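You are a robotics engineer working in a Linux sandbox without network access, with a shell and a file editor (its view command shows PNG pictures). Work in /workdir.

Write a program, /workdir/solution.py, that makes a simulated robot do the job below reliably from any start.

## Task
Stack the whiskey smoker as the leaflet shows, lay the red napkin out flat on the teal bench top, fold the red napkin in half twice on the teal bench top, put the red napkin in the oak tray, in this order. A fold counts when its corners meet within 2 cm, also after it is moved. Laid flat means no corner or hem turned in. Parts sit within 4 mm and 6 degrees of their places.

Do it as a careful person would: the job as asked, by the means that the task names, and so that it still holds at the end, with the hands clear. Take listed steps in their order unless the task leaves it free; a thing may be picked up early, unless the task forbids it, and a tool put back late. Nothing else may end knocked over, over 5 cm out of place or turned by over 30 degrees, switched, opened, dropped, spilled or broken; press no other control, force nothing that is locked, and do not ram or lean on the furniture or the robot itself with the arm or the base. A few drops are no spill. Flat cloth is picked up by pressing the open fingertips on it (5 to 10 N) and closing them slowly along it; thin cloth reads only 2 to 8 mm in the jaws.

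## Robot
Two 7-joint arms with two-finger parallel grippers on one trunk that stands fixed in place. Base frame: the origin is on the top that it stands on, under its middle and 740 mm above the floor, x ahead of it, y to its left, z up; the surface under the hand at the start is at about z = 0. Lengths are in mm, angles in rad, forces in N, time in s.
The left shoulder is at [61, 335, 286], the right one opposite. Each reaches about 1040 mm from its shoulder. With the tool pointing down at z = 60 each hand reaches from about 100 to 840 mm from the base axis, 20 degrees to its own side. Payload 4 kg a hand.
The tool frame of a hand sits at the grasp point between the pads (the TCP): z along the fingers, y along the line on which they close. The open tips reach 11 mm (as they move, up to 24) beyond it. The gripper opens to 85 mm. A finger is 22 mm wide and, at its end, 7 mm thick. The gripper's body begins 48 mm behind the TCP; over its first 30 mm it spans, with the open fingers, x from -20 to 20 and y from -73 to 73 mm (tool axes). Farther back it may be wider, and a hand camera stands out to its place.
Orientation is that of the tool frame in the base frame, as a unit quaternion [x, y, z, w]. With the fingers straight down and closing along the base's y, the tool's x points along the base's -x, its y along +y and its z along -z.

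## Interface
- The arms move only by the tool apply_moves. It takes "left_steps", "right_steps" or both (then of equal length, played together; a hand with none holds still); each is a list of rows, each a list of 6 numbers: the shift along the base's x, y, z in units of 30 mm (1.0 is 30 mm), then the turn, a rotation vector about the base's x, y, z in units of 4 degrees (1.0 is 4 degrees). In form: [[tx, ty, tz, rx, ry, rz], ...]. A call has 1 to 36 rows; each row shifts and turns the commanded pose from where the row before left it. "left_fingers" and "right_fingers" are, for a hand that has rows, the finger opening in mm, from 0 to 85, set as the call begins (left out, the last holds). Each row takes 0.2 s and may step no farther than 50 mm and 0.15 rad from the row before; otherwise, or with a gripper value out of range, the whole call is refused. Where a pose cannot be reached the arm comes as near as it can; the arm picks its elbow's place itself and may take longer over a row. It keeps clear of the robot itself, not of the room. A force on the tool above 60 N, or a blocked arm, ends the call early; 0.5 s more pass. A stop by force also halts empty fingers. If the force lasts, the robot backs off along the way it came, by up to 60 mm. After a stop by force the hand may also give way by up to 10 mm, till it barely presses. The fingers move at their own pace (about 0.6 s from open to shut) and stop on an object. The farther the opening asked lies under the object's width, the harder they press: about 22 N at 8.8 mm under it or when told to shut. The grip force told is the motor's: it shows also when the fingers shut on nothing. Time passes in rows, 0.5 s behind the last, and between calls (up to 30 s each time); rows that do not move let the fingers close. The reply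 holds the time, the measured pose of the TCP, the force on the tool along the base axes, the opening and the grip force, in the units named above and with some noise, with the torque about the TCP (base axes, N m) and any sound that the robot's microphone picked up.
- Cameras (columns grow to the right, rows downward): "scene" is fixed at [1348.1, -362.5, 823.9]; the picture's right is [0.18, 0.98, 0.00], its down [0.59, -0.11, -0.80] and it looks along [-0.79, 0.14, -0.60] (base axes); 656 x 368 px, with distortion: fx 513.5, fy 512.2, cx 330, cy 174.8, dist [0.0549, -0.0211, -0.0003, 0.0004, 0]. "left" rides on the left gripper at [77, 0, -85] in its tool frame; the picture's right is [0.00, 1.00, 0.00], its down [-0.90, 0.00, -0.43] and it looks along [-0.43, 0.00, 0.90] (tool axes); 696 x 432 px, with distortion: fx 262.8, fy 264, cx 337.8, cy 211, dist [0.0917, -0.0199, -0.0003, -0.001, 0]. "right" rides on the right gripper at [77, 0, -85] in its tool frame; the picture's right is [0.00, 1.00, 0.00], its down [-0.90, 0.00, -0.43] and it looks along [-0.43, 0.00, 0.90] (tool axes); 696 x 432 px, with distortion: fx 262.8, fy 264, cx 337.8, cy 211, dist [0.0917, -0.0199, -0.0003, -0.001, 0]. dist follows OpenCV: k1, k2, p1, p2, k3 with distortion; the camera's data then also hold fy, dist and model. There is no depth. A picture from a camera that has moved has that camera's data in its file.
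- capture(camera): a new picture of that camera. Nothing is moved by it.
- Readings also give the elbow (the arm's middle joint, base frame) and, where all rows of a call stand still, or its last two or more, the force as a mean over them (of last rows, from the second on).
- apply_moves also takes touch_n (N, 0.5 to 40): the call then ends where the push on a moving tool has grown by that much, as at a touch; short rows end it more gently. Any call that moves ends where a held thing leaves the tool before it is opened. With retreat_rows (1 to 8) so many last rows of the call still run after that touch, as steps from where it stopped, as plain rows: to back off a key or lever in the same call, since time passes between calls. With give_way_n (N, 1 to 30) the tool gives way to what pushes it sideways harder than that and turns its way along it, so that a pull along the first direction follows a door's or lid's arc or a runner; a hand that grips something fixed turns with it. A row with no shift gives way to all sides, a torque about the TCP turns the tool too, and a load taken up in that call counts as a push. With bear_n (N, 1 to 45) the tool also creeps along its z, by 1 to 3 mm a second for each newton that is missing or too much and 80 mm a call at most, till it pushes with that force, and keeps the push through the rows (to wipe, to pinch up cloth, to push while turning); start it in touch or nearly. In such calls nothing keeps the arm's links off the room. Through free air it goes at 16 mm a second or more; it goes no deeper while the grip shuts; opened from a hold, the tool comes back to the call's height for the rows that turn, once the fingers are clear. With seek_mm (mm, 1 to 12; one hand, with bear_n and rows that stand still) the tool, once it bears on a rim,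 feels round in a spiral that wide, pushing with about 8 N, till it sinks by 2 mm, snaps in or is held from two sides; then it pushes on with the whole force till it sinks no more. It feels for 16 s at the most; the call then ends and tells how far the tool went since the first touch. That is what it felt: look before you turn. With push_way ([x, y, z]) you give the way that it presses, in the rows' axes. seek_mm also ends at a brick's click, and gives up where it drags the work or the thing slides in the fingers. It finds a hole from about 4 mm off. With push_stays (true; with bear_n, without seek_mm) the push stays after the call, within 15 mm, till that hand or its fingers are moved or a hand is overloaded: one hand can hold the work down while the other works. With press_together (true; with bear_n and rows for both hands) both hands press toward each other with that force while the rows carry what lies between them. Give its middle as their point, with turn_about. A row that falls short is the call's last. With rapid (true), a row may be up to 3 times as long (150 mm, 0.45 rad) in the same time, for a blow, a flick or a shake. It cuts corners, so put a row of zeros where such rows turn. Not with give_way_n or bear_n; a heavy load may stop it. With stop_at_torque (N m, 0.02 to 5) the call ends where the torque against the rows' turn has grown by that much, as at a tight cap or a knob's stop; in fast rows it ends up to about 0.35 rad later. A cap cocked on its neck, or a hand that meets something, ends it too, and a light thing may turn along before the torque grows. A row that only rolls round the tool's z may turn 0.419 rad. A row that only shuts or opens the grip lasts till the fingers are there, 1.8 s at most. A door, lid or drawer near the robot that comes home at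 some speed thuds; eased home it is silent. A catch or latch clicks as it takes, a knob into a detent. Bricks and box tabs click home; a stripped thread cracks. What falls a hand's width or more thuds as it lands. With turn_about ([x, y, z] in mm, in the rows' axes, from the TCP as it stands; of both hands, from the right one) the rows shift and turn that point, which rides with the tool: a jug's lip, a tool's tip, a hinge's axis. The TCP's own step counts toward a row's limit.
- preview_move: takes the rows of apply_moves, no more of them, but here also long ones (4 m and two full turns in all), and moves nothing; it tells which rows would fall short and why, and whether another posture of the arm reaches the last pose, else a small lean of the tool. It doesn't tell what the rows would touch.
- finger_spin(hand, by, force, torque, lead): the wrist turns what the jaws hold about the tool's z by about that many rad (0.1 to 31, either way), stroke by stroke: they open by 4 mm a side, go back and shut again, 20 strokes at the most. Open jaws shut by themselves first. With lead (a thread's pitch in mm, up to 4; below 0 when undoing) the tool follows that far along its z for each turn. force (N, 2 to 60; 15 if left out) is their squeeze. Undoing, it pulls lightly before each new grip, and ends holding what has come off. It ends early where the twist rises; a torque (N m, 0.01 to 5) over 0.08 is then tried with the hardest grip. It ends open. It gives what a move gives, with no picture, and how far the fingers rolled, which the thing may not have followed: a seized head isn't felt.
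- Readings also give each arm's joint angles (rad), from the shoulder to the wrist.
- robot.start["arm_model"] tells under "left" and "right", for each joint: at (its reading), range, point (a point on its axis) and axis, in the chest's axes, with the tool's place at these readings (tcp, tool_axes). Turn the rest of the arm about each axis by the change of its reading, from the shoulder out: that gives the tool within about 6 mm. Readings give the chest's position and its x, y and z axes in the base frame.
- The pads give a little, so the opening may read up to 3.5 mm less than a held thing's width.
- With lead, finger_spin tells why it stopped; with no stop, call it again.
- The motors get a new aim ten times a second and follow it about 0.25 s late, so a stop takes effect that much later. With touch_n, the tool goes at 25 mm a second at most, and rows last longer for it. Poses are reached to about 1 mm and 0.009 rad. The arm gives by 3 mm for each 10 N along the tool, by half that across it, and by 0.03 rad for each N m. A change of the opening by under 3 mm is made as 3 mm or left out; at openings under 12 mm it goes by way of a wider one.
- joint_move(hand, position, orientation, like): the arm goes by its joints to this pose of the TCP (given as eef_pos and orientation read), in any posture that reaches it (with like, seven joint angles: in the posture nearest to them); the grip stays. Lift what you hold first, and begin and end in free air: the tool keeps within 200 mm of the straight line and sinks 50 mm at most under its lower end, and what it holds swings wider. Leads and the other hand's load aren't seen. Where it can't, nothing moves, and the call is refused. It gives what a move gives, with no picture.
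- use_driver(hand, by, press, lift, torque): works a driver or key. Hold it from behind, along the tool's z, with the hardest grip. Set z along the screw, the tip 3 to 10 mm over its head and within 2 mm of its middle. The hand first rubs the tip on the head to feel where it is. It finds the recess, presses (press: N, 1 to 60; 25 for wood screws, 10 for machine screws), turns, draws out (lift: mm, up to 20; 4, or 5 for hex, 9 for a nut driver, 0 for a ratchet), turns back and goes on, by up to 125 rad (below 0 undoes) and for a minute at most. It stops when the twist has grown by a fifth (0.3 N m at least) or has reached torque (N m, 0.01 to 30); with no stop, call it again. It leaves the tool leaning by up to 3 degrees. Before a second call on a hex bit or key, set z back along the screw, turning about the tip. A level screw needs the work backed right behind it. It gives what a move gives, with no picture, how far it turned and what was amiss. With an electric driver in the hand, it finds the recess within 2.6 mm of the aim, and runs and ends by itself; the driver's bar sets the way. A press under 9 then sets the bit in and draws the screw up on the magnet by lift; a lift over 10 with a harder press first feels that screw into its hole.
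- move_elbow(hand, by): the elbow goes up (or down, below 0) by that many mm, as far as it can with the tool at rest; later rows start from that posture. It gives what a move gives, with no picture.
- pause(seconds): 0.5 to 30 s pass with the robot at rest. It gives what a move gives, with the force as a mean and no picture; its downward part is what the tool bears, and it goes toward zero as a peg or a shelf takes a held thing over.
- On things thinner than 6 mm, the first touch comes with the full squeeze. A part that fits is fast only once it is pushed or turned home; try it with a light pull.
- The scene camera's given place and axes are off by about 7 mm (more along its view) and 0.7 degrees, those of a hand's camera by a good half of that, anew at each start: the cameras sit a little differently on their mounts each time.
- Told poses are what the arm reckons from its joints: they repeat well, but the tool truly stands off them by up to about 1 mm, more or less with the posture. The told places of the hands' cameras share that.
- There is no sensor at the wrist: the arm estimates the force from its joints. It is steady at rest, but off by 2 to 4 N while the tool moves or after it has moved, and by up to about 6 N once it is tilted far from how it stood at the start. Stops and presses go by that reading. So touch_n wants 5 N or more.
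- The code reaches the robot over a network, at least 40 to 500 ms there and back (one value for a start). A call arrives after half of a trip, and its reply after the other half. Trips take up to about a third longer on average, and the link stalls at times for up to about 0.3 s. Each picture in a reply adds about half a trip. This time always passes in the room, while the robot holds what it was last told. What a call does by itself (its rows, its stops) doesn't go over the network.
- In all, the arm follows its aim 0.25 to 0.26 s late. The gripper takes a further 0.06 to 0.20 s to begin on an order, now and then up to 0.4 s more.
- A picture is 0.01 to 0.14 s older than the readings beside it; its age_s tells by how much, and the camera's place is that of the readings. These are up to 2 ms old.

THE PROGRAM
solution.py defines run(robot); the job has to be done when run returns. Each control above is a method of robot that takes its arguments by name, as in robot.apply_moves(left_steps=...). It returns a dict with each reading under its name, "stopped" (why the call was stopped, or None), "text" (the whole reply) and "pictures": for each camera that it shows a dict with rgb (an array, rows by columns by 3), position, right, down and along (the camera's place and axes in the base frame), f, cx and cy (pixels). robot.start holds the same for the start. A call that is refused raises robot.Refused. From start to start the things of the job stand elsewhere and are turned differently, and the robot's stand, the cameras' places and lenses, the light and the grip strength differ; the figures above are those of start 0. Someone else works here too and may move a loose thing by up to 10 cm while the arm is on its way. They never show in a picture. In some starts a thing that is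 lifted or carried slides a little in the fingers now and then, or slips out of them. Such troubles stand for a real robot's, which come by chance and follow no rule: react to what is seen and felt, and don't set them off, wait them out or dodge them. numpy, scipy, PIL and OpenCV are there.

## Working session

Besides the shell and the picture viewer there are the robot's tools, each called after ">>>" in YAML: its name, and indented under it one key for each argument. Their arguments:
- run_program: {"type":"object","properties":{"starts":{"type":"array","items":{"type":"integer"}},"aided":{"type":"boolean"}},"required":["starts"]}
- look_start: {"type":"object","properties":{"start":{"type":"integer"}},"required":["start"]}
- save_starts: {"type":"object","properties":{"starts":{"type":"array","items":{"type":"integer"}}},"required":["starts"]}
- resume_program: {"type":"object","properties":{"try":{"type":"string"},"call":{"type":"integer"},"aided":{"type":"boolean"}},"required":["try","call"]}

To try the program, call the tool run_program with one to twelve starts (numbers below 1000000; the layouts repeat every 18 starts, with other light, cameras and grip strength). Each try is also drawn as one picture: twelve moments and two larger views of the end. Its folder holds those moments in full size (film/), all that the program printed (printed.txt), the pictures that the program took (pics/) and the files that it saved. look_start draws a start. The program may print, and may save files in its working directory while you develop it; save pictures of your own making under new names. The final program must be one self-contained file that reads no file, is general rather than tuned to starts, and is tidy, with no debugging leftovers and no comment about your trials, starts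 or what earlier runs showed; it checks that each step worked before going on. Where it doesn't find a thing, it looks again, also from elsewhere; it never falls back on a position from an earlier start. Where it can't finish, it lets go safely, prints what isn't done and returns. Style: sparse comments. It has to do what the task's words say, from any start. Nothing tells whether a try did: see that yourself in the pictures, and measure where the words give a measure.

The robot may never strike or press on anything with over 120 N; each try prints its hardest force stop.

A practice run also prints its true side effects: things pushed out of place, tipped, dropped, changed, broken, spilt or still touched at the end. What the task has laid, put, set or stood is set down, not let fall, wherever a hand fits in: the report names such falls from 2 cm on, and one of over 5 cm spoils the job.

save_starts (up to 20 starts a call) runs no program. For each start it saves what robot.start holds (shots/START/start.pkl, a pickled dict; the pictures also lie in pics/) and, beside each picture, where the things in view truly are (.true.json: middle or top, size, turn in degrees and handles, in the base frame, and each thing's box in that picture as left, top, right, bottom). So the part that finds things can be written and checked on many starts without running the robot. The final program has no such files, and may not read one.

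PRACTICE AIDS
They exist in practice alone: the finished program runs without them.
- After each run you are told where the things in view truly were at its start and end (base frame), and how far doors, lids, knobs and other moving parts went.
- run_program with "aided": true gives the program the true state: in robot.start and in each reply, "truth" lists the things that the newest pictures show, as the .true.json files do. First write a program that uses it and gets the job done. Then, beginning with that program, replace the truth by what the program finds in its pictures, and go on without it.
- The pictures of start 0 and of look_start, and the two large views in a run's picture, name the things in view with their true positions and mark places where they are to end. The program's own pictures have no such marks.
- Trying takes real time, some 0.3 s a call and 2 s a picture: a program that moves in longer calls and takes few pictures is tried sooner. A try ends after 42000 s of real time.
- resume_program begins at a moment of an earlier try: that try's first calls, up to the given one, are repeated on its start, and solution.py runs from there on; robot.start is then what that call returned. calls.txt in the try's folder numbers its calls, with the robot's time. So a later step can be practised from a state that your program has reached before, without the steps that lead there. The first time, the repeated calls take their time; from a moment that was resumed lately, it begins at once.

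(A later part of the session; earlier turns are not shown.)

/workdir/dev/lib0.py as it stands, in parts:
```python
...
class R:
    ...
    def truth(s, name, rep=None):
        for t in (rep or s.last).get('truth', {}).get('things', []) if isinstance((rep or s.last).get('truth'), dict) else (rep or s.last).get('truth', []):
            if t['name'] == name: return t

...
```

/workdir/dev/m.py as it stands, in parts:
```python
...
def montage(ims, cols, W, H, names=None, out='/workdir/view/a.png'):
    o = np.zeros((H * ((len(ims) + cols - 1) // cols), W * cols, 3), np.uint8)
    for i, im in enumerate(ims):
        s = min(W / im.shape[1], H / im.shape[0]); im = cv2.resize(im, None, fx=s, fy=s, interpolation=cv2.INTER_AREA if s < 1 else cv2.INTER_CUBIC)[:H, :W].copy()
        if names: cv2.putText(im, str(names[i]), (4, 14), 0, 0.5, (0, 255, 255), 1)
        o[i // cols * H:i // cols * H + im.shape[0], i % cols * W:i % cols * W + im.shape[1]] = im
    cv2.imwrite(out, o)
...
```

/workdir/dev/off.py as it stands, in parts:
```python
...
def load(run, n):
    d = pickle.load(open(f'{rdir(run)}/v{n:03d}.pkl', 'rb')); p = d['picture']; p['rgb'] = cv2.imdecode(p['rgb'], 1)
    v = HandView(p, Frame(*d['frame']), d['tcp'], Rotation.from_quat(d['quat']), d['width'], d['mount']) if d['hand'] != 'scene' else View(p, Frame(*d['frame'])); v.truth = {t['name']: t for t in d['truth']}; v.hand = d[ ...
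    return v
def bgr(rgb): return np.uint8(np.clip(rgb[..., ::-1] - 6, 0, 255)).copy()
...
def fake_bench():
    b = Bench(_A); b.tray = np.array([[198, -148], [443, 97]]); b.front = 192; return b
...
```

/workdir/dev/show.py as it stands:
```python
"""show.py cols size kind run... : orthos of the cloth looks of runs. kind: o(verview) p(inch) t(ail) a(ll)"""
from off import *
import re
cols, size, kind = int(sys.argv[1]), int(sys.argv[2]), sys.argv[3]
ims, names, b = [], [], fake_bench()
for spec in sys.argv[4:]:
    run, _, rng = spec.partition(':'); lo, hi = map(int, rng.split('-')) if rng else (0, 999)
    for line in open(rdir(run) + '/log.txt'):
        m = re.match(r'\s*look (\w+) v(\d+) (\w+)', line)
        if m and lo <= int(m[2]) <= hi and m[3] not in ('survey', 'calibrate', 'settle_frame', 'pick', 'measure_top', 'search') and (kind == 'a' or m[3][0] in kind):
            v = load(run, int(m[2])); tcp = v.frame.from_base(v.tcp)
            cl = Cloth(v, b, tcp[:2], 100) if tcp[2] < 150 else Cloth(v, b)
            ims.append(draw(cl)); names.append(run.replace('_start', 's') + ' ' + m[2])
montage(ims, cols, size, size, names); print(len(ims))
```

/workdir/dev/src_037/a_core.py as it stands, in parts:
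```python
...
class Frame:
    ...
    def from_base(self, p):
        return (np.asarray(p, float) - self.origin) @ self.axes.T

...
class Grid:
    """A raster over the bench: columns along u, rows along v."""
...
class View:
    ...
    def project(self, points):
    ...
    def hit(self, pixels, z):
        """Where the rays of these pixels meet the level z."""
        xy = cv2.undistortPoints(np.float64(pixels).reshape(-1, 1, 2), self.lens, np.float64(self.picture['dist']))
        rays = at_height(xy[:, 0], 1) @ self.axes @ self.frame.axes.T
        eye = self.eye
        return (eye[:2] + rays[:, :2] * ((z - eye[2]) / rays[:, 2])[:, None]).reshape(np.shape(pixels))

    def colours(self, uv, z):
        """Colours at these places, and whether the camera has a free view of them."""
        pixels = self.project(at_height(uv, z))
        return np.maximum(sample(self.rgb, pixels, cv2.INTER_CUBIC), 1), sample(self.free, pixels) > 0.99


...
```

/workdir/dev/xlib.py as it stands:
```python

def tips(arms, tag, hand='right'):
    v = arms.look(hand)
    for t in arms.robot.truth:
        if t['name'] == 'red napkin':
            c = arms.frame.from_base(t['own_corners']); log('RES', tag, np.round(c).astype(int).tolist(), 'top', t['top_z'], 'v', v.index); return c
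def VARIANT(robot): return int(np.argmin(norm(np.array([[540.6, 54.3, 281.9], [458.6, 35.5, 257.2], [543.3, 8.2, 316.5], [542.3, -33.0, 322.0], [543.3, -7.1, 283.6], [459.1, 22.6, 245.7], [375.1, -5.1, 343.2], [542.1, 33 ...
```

View /workdir/view/a.png

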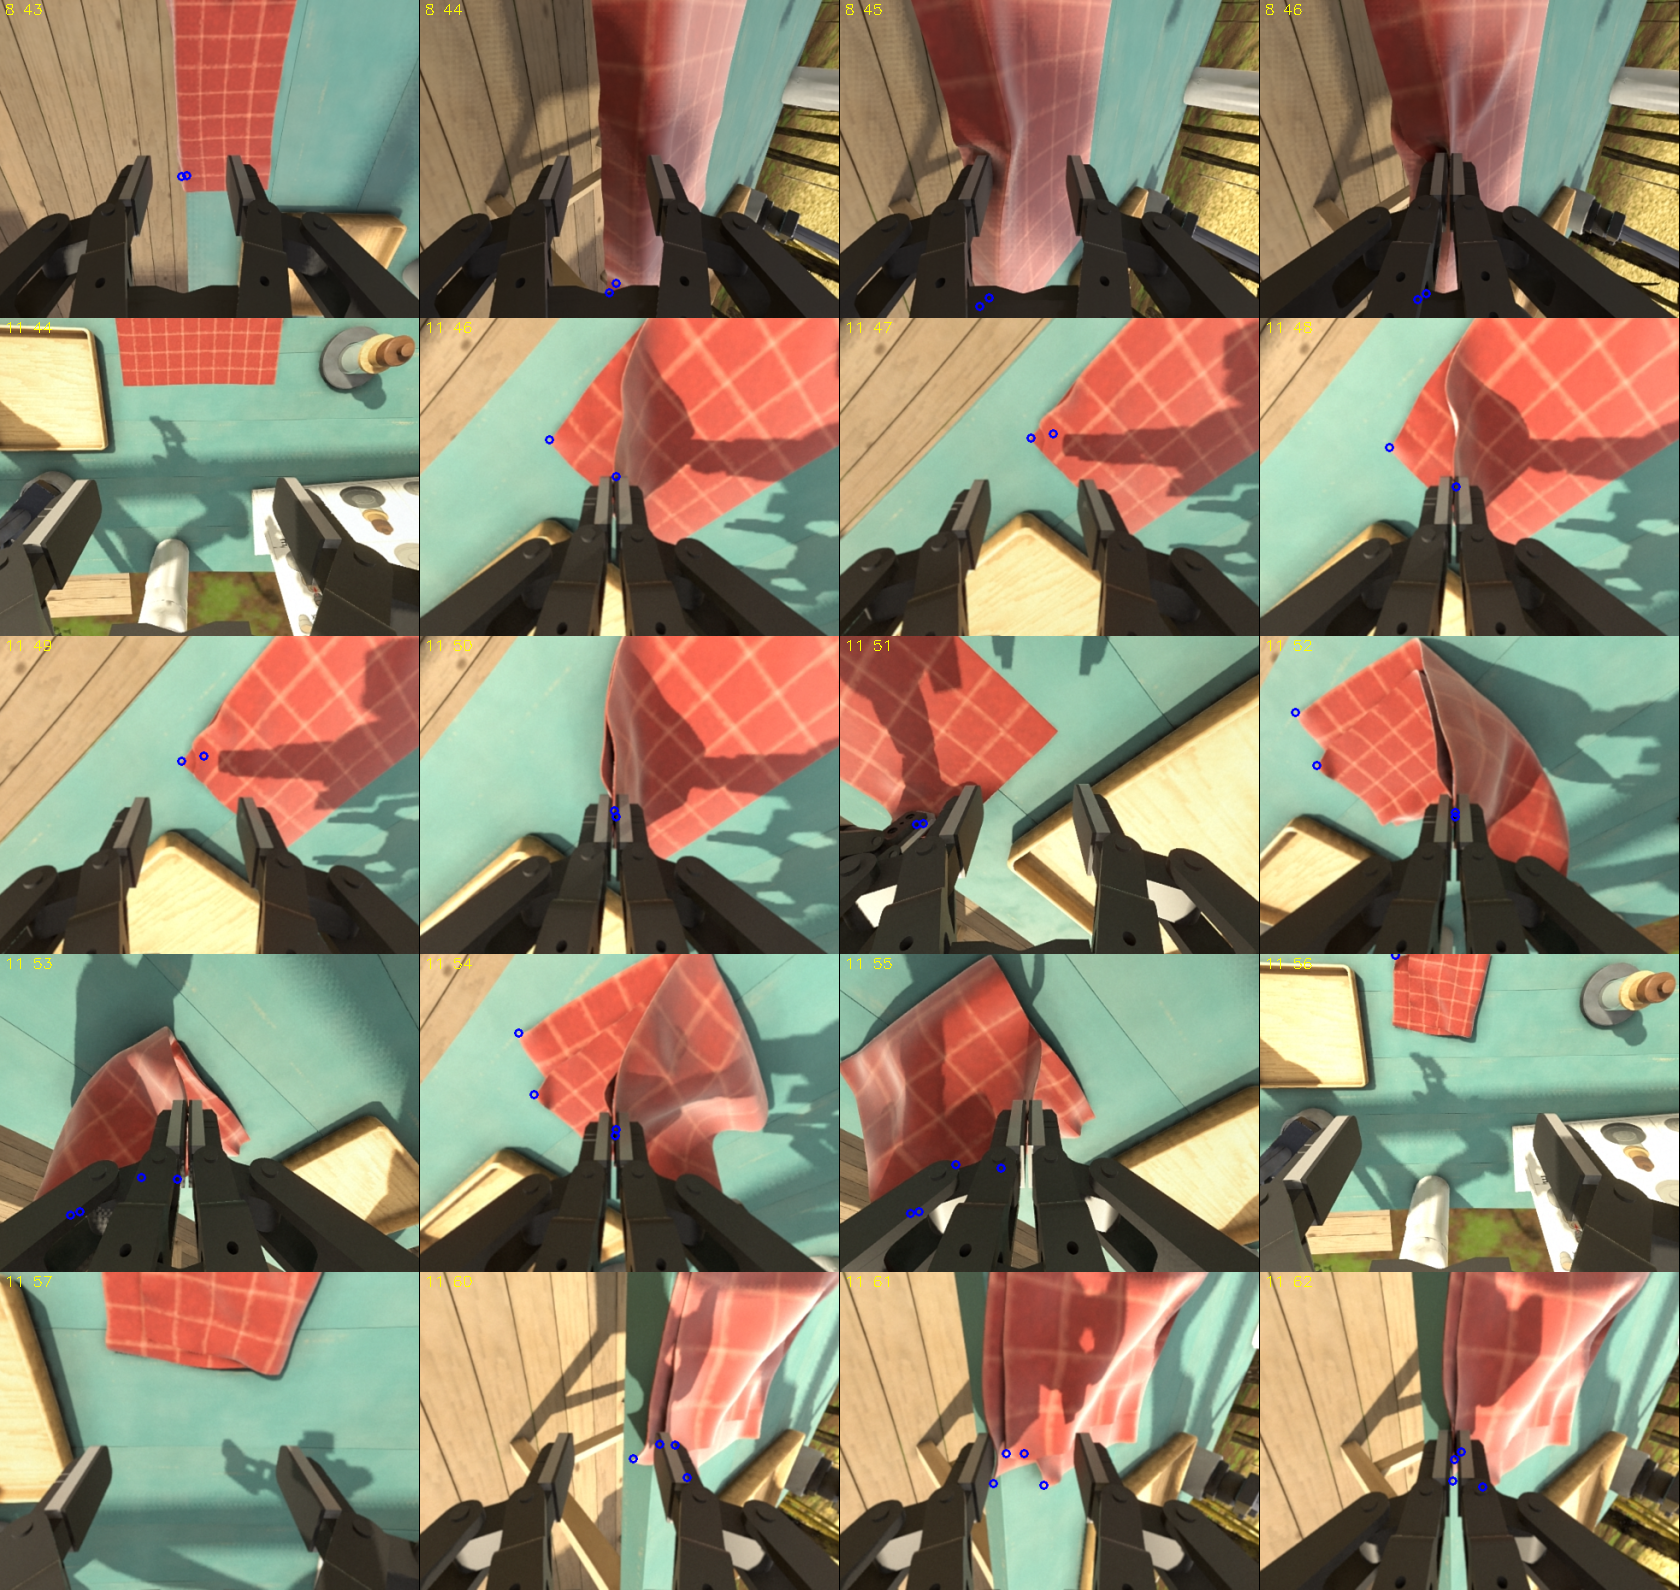

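```bash
cd /workdir; ls -l --time-style=+%H:%M runs/040_start*/log.txt runs/040_start0/v001.pkl | awk '{print $6, $7}' | tr '\n' ' '; echo; for i in 2 4 7 8 10 11; do echo "== $i"; awk '/^> overview/{ov=1} /NAP/{if(ov){nap=$0; ov=0}} /^box \[332, 332/{print $0; print nap} /^> (smooth|spread)/{print $0}' runs/040_start$i/log.txt | sed 's/, / /g; s/\.0//g; s/box \[332 332 13\]/box/' | head -14 | cut -c1-150; done; cd dev; python3 - <<'P'
from off import *
ims=[];names=[];b=fake_bench()
for r,ns in (('040_start2',(28,29,36,37)),('040_start4',(28,29,37,38)),('040_start10',(30,31,34,35))):
    for n in ns:
        v=load(r,n); T=v.frame.from_base(v.truth['red napkin']['own_corners'])
        for p in sorted(T,key=lambda p:p[1])[:2]:
            g=Grid(p[:2]-50,p[:2]+50,0.5); a=bgr(v.colours(g.uv,1)[0]); q=(v.hit(v.project(p),1)-g.low)/g.step
            cv2.circle(a,tuple(np.int32(q).tolist()),4,(255,0,0),1); ims.append(a); names.append('%s %d z%d'%(r[9:],n,p[2]))
montage(ims,8,200,200,names)
P
```

```text
08:34 runs/040_start0/log.txt 08:04 runs/040_start0/v001.pkl 08:24 runs/040_start1/log.txt 08:32 runs/040_start10/log.txt 08:56 runs/040_start11/log.txt 08:44 runs/040_start2/log.txt 08:20 runs/040_start3/log.txt 08:46 runs/040_start4/log.txt 08:30 runs/040_start5/log.txt 08:45 runs/040_start6/log.txt 08:40 runs/040_start7/log.txt 08:45 runs/040_start8/log.txt 08:33 runs/040_start9/log.txt 
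== 2
box None
  NAP [[-80 -33 1] [7 -106 1] [130 12 1] [-35 73 1]] open 0.31 top 62
> spread False
box [([161 -210] 5) ([165 117] 1) ([-159 130] 2) ([-168 -203] 24)]
  NAP [[-158 133 1] [167 119 1] [151 -209 10] [-140 -172 11]] open 0.96 top 11
> smooth
box [([161 -211] 5) ([165 116] 0) ([-159 129] 2) ([-169 -203] 25)]
  NAP [[-158 133 1] [167 119 1] [151 -209 10] [-140 -172 11]] open 0.96 top 11
> spread True
box None
  NAP [[-165 -173 30] [124 -173 10] [112 147 1] [-213 101 1]] open 0.92 top 30
> spread True
box [([145 -187] 8) ([157 148] 7) ([-177 158] 8) ([-182 -162] 16)]
  NAP [[-170 158 1] [153 145 1] [139 -177 11] [-152 -141 10]] open 0.97 top 11
== 4
box None
  NAP [[-83 -32 1] [4 -104 1] [127 14 1] [-38 75 1]] open 0.31 top 62
> spread False
box [([154 -195] 2) ([161 131] 1) ([-167 141] 2) ([-170 -192] 27)]
  NAP [[-167 142 1] [158 130 1] [144 -192 22] [-142 -163 12]] open 0.98 top 22
> smooth
box [([154 -196] 2) ([160 131] 1) ([-167 142] 2) ([-170 -192] 27)]
  NAP [[-167 142 1] [158 130 1] [144 -192 22] [-142 -163 12]] open 0.98 top 22
> spread True
box None
  NAP [[-186 -191 4] [123 -171 10] [107 152 1] [-216 115 1]] open 0.98 top 19
> spread True
box [([142 -194] 8) ([142 144] 6) ([-194 140] 2) ([-183 -200] 23)]
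  NAP [[-194 138 3] [134 140 1] [133 -186 12] [-168 -178 16]] open 0.99 top 16
== 7
box None
  NAP [[-82 -31 1] [5 -104 1] [128 15 1] [-37 75 1]] open 0.31 top 62
> spread False
box [([150 -216] 2) ([145 113] 1) ([-182 120] 3) ([-183 -209] 25)]
  NAP [[-179 123 1] [147 117 1] [149 -215 9] [-150 -182 13]] open 0.98 top 13
> smooth
box [([149 -216] 1) ([144 114] 1) ([-183 119] 2) ([-185 -218] 7)]
  NAP [[-181 123 1] [147 117 1] [149 -214 10] [-172 -207 21]] open 0.98 top 21
box None
  NAP [[-190 105 1] [139 115 1] [139 -209 10] [-178 -190 21]] open 0.93 top 21
> spread True
box [([144 -172] 11) ([145 157] 1) ([-188 155] 4) ([-187 -169] 8)]
  NAP [[-177 -172 1] [135 -159 10] [147 159 1] [-186 156 1]] open 0.97 top 10
> smooth
== 8
box None
  NAP [[-82 -33 1] [5 -106 1] [128 12 1] [-38 73 1]] open 0.31 top 62
> spread False
box None
  NAP [[-163 142 1] [165 144 1] [65 -138 2] [-133 -161 12]] open 0.92 top 31
> spread True
box [([150 -169] 12) ([146 160] 1) ([-186 158] 8) ([-179 -176] 8)]
  NAP [[-172 -174 2] [140 -159 10] [150 162 1] [-178 156 1]] open 0.99 top 10
> smooth
box [([150 -168] 5) ([146 160] 1) ([-186 158] 8) ([-179 -175] 8)]
  NAP [[-172 -174 2] [147 -165 10] [150 162 1] [-178 156 1]] open 0.99 top 10
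== 10
box None
  NAP [[-81 -33 1] [6 -106 1] [129 13 1] [-36 74 1]] open 0.31 top 62
> spread False
box [([159 -181] 2) ([151 150] 0) ([-174 144] 2) ([-170 -185] 26)]
  NAP [[-176 149 1] [150 154 1] [151 -179 12] [-141 -153 10]] open 0.97 top 12
> smooth
box [([159 -181] 2) ([153 150] 1) ([-174 144] 2) ([-168 -187] 26)]
  NAP [[-176 149 1] [150 154 1] [151 -179 12] [-141 -153 10]] open 0.97 top 12
> spread True
box [([149 -172] 12) ([151 164] 4) ([-181 162] 7) ([-177 -170] 3)]
  NAP [[-177 -169 1] [135 -158 9] [147 164 1] [-178 161 1]] open 0.99 top 9
> smooth
box [([149 -172] 5) ([151 164] 4) ([-180 162] 7) ([-177 -169] 4)]
  NAP [[-177 -169 1] [141 -165 10] [147 164 1] [-178 161 1]] open 0.99 top 10
== 11
box None
  NAP [[-82 -34 1] [6 -107 1] [128 13 1] [-38 73 1]] open 0.31 top 62
> spread False
box None
  NAP [[-174 117 1] [156 112 1] [146 -206 33] [-138 -188 12]] open 0.96 top 33
> spread True
box None
  NAP [[-186 -185 18] [124 -170 10] [117 151 3] [-211 119 1]] open 0.96 top 28
> spread True
box [([141 -191] 4) ([153 140] 6) ([-181 152] 3) ([-188 -183] 19)]
  NAP [[-179 151 7] [146 141 1] [138 -184 9] [-174 -165 12]] open 0.98 top 12
> smooth
box [([141 -190] 4) ([153 141] 6) ([-181 153] 3) ([-187 -183] 9)]
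  NAP [[-179 151 7] [146 141 1] [138 -184 9] [-181 -175 8]] open 0.98 top 9
```

View /workdir/view/a.png

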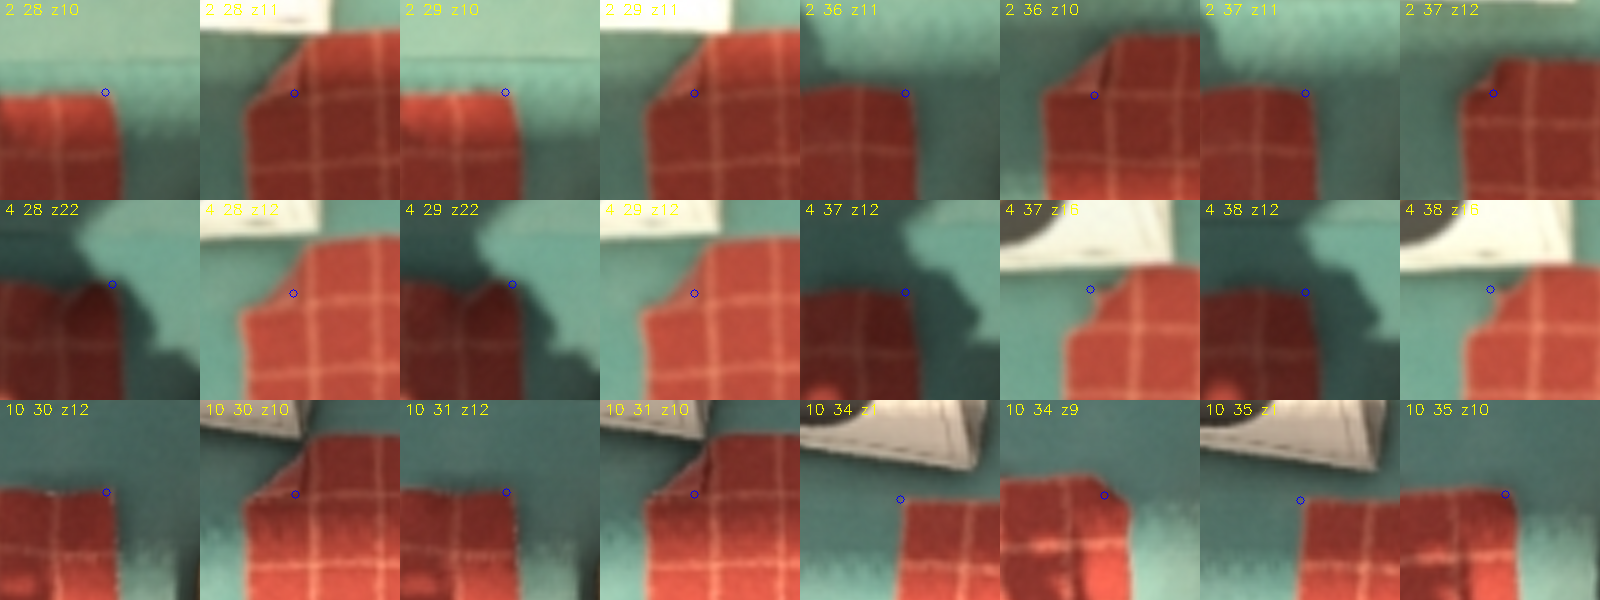

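```bash
cd /workdir; for i in 0 1 2 3 4 5 6 7 8 9 10 11; do echo -n "$i: "; awk '/^> spread/{n++} n==1 && /^ #/ && /l\(.* r\(/ {split($3,a,"("); if ($5+0<36 && !d){d=1; printf "%s %s %s %s | %s %s %s %s ", $3,$4,$5,$6,$12,$13,$14,$15}} /^> overview/{if(n==1) o=1} o && /NAP/{print; exit}' runs/040_start$i/log.txt | sed 's/, / /g'; done; cd dev; python3 - <<'P'
from off import *
for i in range(12):
    S=pickle.load(open(f'/workdir/runs/040_start{i}/setup.pkl','rb')); print(i, np.interp([-200,-170,-140,-100,0],*S['back']).round(), end='; ')
P
python3 show.py 6 270 o 040_start5 040_start6 040_start0 040_start3
```

```text
0: l(95.1 -186.2 33.5 h45 | r(-125.8 -186.5 34.7 h134   NAP [[-147 127 1] [181 96 1] [130 -212 28] [-132 -181 9]] open 0.96 top 28.0
1: l(96.3 -185.2 33.6 h45 | r(-125.9 -184.7 33.9 h135   NAP [[-156 129 1] [173 109 1] [121 -205 19] [-136 -177 9]] open 0.96 top 19.0
2: l(92.2 -171.3 34.6 h45 | r(-122.9 -170.5 34.2 h180   NAP [[-158 133 1] [167 119 1] [151 -209 10] [-140 -172 11]] open 0.96 top 11.0
3: l(99.6 -185.2 33.2 h45 | r(-127.8 -186.0 33.3 h135   NAP [[-162 126 1] [100 113 11] [72 -190 3] [-137 -180 9]] open 0.87 top 22.0
4: l(93.5 -168.3 34.3 h45 | r(-124.9 -169.2 35.1 h179   NAP [[-167 142 1] [158 130 1] [144 -192 22] [-142 -163 12]] open 0.98 top 22.0
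5: l(94.1 -185.0 34.4 h45 | r(-125.0 -185.4 33.4 h135   NAP [[-146 131 1] [182 100 1] [123 -213 26] [-138 -176 9]] open 0.96 top 26.0
6: l(88.4 -183.9 32.6 h45 | r(-118.6 -185.0 34.4 h134   NAP [[-154 130 1] [110 119 9] [67 -188 3] [-131 -177 12]] open 0.87 top 19.0
7: l(104.8 -181.4 33.7 h45 | r(-135.2 -181.6 33.0 h135   NAP [[-179 123 1] [147 117 1] [149 -215 9] [-150 -182 13]] open 0.98 top 13.0
8: l(90.3 -162.4 32.4 h45 | r(-120.0 -162.0 34.5 h165   NAP [[-163 142 1] [165 144 1] [65 -138 2] [-133 -161 12]] open 0.92 top 31.0
9: l(98.7 -163.6 35.5 h45 | r(-127.2 -164.1 33.2 h180   NAP [[-170 140 1] [157 135 1] [99 -135 24] [-151 -167 18]] open 0.95 top 31.0
10: l(92.4 -152.7 34.7 h45 | r(-123.0 -154.5 34.3 h180   NAP [[-176 149 1] [150 154 1] [151 -179 12] [-141 -153 10]] open 0.97 top 12.0
11: l(100.4 -184.6 35.1 h45 | r(-131.6 -185.9 34.0 h134   NAP [[-174 117 1] [156 112 1] [146 -206 33] [-138 -188 12]] open 0.96 top 33.0
0 [-250. -250. -294. -500. -500.]; 1 [-236. -244. -252. -262. -500.]; 2 [-202. -200. -200. -236. -500.]; 3 [-236. -238. -272. -500. -500.]; 4 [-194. -196. -196. -266. -500.]; 5 [-248. -248. -330. -500. -500.]; 6 [-258. -258. -256. -254. -500.]; 7 [-254. -254. -294. -500. -500.]; 8 [-194. -190. -190. -282. -500.]; 9 [-176. -174. -234. -318. -500.]; 10 [-188. -184. -180. -236. -500.]; 11 [-258. -260. -264. -500. -500.]; 18
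```

View /workdir/view/a.png

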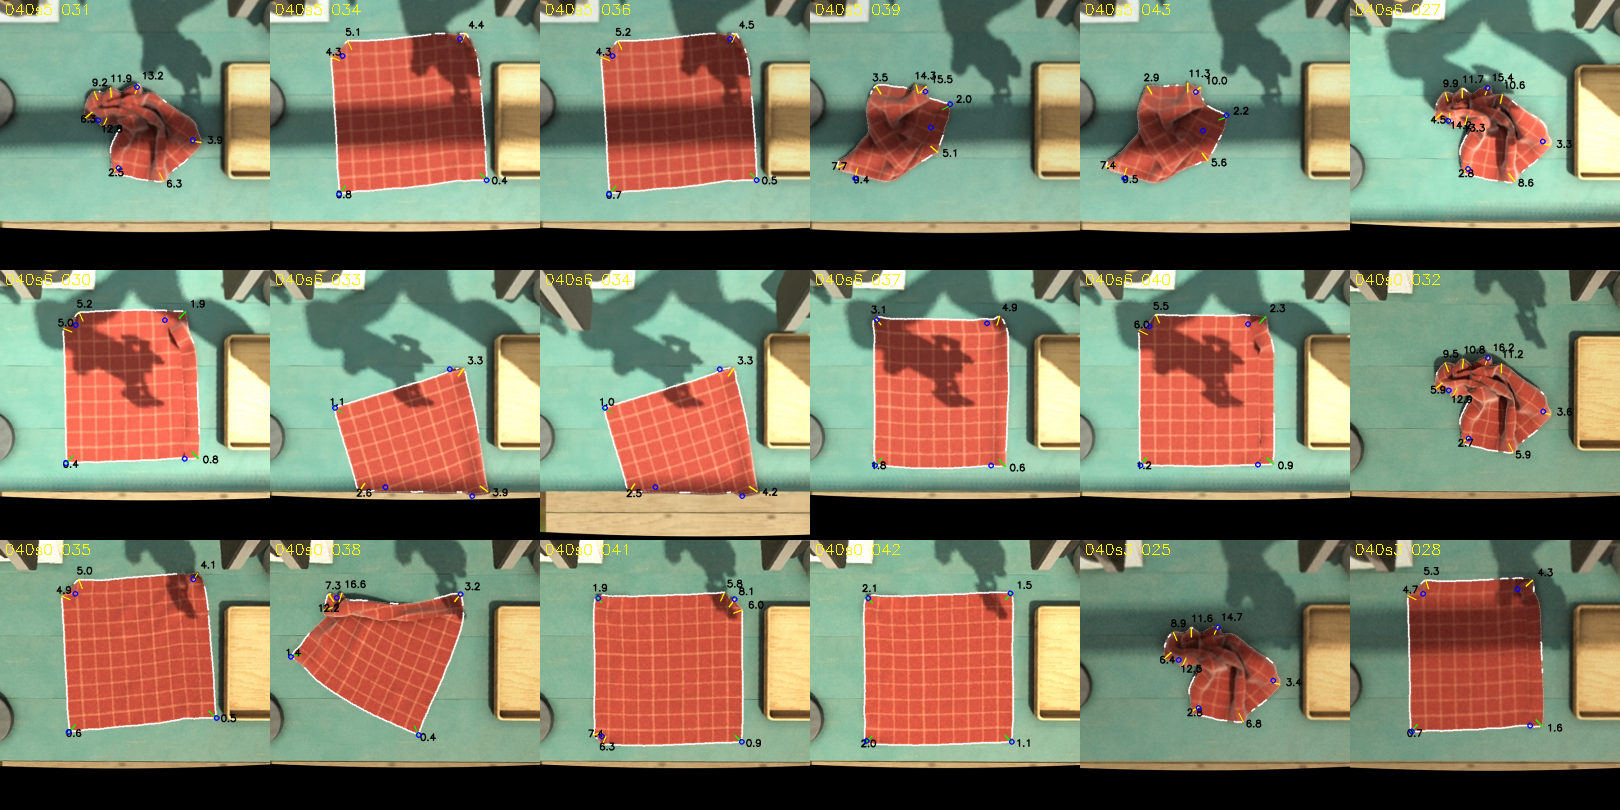

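```bash
cd /workdir; ls; ls src dev; wc -l src/*.py dev/x14.py dev/xlib.py dev/hooks.py; cat src/a_core.py
```

```text
__pycache__
dev
pics
runs
shots
solution.py
src
start0
view
dev:
L.sh
M019.pkl
S.py
build.sh
e1.py
e10.py
e11.py
e12.py
e13.py
e14.py
e2.py
e3.py
e4.py
e5.py
e6.py
e7.py
e8.py
e9.py
hooks.py
lib0.py
m.py
mont.py
off.py
raw.py
room.py
show.py
src_037
src_old1
t1.py
t10.py
t11.py
t12.py
t13.py
t14.py
t15.py
t16.py
t17.py
t18.py
t19.py
t2.py
t20.py
t21.py
t22.py
t3.py
t4.py
t5.py
t6.py
t7.py
t8.py
t9.py
v.py
x1.py
x10.py
x11.py
x12.py
x13.py
x14.py
x2.py
x3.py
x4.py
x5.py
x6.py
x7.py
x8.py
x9.py
xlib.py

src:
a_core.py
b_parts.py
c_arms.py
d_stack.py
e_cloth.py
f_napkin.py
g_fold.py
  213 src/a_core.py
  127 src/b_parts.py
  137 src/c_arms.py
  355 src/d_stack.py
   97 src/e_cloth.py
  248 src/f_napkin.py
  194 src/g_fold.py
  205 dev/x14.py
    7 dev/xlib.py
   90 dev/hooks.py
 1673 total
"""Stack the whiskey smoker, lay the napkin flat, fold it twice and put it in the tray.

Work is planned in bench coordinates (mm): u along the bench's front edge, v toward
that edge, z up. A hand's heading is where its camera looks: 0 along +v, 90 along +u.
"""
from collections import namedtuple
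from itertools import permutations, product

import cv2
import numpy as np
from scipy import ndimage
from scipy.optimize import least_squares
from scipy.spatial.distance import cdist
from scipy.spatial.transform import Rotation

TRAY_SIDE, TRAY_RIM, TRAY_FLOOR = 245, 25, 6
SIDE, HALF, CHECK = 332, 168, 31.5
HAND_LENGTH, WRIST_REACH = 310, (265, 718)
HANDS = ('left', 'right')
MIRROR = {'left': -1, 'right': 1}
DOWN = Rotation.from_quat([0, 1, 0, 0])
Pose = namedtuple('Pose', 'u v z heading pitch roll', defaults=(0.0, 0.0))


class Failed(Exception):
    pass


class Blocked(Failed):
    pass


def norm(a):
    return np.linalg.norm(a, axis=-1)


def unit(a):
    return a / np.maximum(norm(a), 1e-9)[..., None]


def cross(a, b):
    return a[..., 0] * b[..., 1] - a[..., 1] * b[..., 0]


def way(heading):
    return np.stack([np.sin(np.radians(heading)), np.cos(np.radians(heading))], -1)


def heading_of(d):
    return np.degrees(np.arctan2(d[0], d[1]))


def wrap(angle):
    return (angle + 180) % 360 - 180


def at_height(uv, z):
    uv = np.asarray(uv, float)
    return np.concatenate([uv, np.broadcast_to(z, uv.shape[:-1])[..., None]], -1)


def tip_reach(opening):
    """How far the fingertips stand beyond the TCP."""
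    return np.sqrt(57.15 ** 2 - (opening / 2 - 5.3) ** 2) - 32.4


class Frame:
    def __init__(self, origin=(0, 0), yaw=0.0):
        self.origin, self.yaw = at_height(origin, 0), yaw
        c, s = np.cos(np.radians(yaw)), np.sin(np.radians(yaw))
        self.axes = np.array([[-s, c, 0], [c, s, 0], [0, 0, 1]])

    def to_base(self, p):
        return np.asarray(p, float) @ self.axes + self.origin

    def from_base(self, p):
        return (np.asarray(p, float) - self.origin) @ self.axes.T

    def rotation(self, pose):
        return Rotation.from_euler('ZYX', [self.yaw + pose.heading, pose.pitch, pose.roll], degrees=True) * DOWN


class Grid:
    """A raster over the bench: columns along u, rows along v."""

    def __init__(self, low, high, step):
        self.low, self.step = np.array(low, float), step
        self.uv = np.stack(np.meshgrid(np.arange(low[0], high[0], step), np.arange(low[1], high[1], step)), -1)
        self.shape = self.uv.shape[:2]

    def place(self, pixel):
        return self.low + np.asarray(pixel, float) * self.step

    def read(self, image, uv):
        return sample(image, (np.asarray(uv) - self.low) / self.step)

    def shifted(self, image, offset):
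        move = np.float32([[1, 0, -offset[0] / self.step], [0, 1, -offset[1] / self.step]])
        return cv2.warpAffine(np.float32(image), move, self.shape[::-1])

    def disc(self, radius):
        n = 2 * int(round(radius / self.step)) + 1
        return cv2.getStructuringElement(cv2.MORPH_ELLIPSE, (n, n))

    def grow(self, mask, radius):
        return (cv2.dilate if radius > 0 else cv2.erode)(np.uint8(mask), self.disc(abs(radius))) > 0

    def ring_mean(self, image, inner, outer):
        n = int(outer / self.step) + 1
        r = np.hypot(*np.mgrid[-n:n + 1, -n:n + 1]) * self.step
        kernel = np.float32((r >= inner) & (r <= outer))
        return cv2.filter2D(np.float32(image), -1, kernel / kernel.sum(), borderType=cv2.BORDER_CONSTANT)


def sample(image, pixels, method=cv2.INTER_LINEAR):
    pixels = np.float32(np.clip(pixels, -9, 9999))
    flat = pixels.reshape(-1, pixels.shape[-2] if pixels.ndim > 1 else 1, 2)
    out = cv2.remap(np.float32(image), flat[..., 0], flat[..., 1], method)
    return out.reshape(pixels.shape[:-1] + image.shape[2:])


def largest(mask):
    labels, n = ndimage.label(mask)
    if n == 0:
        return np.zeros(mask.shape, bool)
    return labels == 1 + np.argmax(np.bincount(labels.ravel())[1:])


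def outline(mask):
    found = cv2.findContours(np.uint8(mask), cv2.RETR_EXTERNAL, cv2.CHAIN_APPROX_NONE)[0]
    return max(found, key=len)[:, 0]


class View:
    def __init__(self, picture, frame):
        self.picture, self.frame = picture, frame
        self.rgb = np.float32(picture['rgb']) + 6
        self.free = np.ones(self.rgb.shape[:2], np.uint8)
        self.lens = np.array([[picture['f'], 0, picture['cx']], [0, picture['fy'], picture['cy']], [0, 0, 1.0]])
        self.position = np.array(picture['position'])
        self.axes = np.array([picture[k] for k in ('right', 'down', 'along')])

    @property
    def eye(self):
        return self.frame.from_base(self.position)

    def project(self, points):
        d = (self.frame.to_base(points) - self.position) @ self.axes.T
        x, y = np.moveaxis(d[..., :2] / np.maximum(d[..., 2:], 1e-3), -1, 0)
        k1, k2, p1, p2, k3 = self.picture['dist']
        r2 = np.minimum(x * x + y * y, 3.0)
        s = 1 + r2 * (k1 + r2 * (k2 + r2 * k3))
        x, y = x * s + 2 * p1 * x * y + p2 * (r2 + 2 * x * x), y * s + p1 * (r2 + 2 * y * y) + 2 * p2 * x * y
        return np.stack([x, y], -1) * self.lens.diagonal()[:2] + self.lens[:2, 2]

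    def hit(self, pixels, z):
        """Where the rays of these pixels meet the level z."""
        xy = cv2.undistortPoints(np.float64(pixels).reshape(-1, 1, 2), self.lens, np.float64(self.picture['dist']))
        rays = at_height(xy[:, 0], 1) @ self.axes @ self.frame.axes.T
        eye = self.eye
        return (eye[:2] + rays[:, :2] * ((z - eye[2]) / rays[:, 2])[:, None]).reshape(np.shape(pixels))

    def colours(self, uv, z):
        """Colours at these places, and whether the camera has a free view of them."""
        pixels = self.project(at_height(uv, z))
        return np.maximum(sample(self.rgb, pixels, cv2.INTER_CUBIC), 1), sample(self.free, pixels) > 0.99


class HandView(View):
    """A picture of a hand's camera, without the fingers and with the error of its mount taken out."""

    def __init__(self, picture, frame, tcp, rotation, opening, mount):
        super().__init__(picture, frame)
        self.tcp, self.rotation = np.array(tcp), rotation
        self.remount(mount)
        tip, half = tip_reach(opening), opening / 2
        for side in (-1, 1):
            finger = [(x, side * y, z) for x, y, z in (
                (13, half - 2, tip + 2), (13, half + 9, tip + 2), (-13, half - 2, tip + 2), (-13, half + 9, tip + 2),
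                (-13, half - 2, tip - 40), (15, half + 16, tip - 38))]
            link = [(x, side * y, z) for x in (-20, 21) for y, z in (
                (half - 2, tip - 36), (half + 26, tip - 38), (76, -62), (0, -52), (0, -75))]
            for points in (finger, link):
                pixels = self.project(frame.from_base(self.tcp + rotation.apply(points)))
                cv2.fillConvexPoly(self.free, cv2.convexHull(np.int32(np.clip(pixels, -3000, 3000))), 0)
        self.free = cv2.erode(self.free, np.ones((11, 11), np.uint8), borderValue=0)

    def remount(self, mount):
        self.position = self.picture['position'] + self.rotation.apply(mount[:3])
        turn = Rotation.from_rotvec(self.rotation.apply(np.radians(mount[3:])))
        self.axes = turn.apply([self.picture[k] for k in ('right', 'down', 'along')])


def greenness(rgb):
    return (rgb[..., 1] - rgb[..., 0]) / (rgb[..., 1] + rgb[..., 0])


def yellowness(rgb):
    return (rgb[..., 1] - rgb[..., 2]) / (rgb[..., 1] + rgb[..., 2])


def tints(rgb, seen):
    """Greenness and yellowness, both counted from the bench top's."""
    rgb = cv2.GaussianBlur(rgb, (0, 0), 0.8)
    green, yellow = greenness(rgb), yellowness(rgb)
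    top = seen & (green > 0.04) & (yellow < 0.15)
    if top.sum() < 50:
        return green - 0.12, yellow - 0.06
    return green - np.percentile(green[top], 35), yellow - np.median(yellow[top])


def is_teal(green, yellow):
    return (green > -0.06) & (yellow < 0.09)
```

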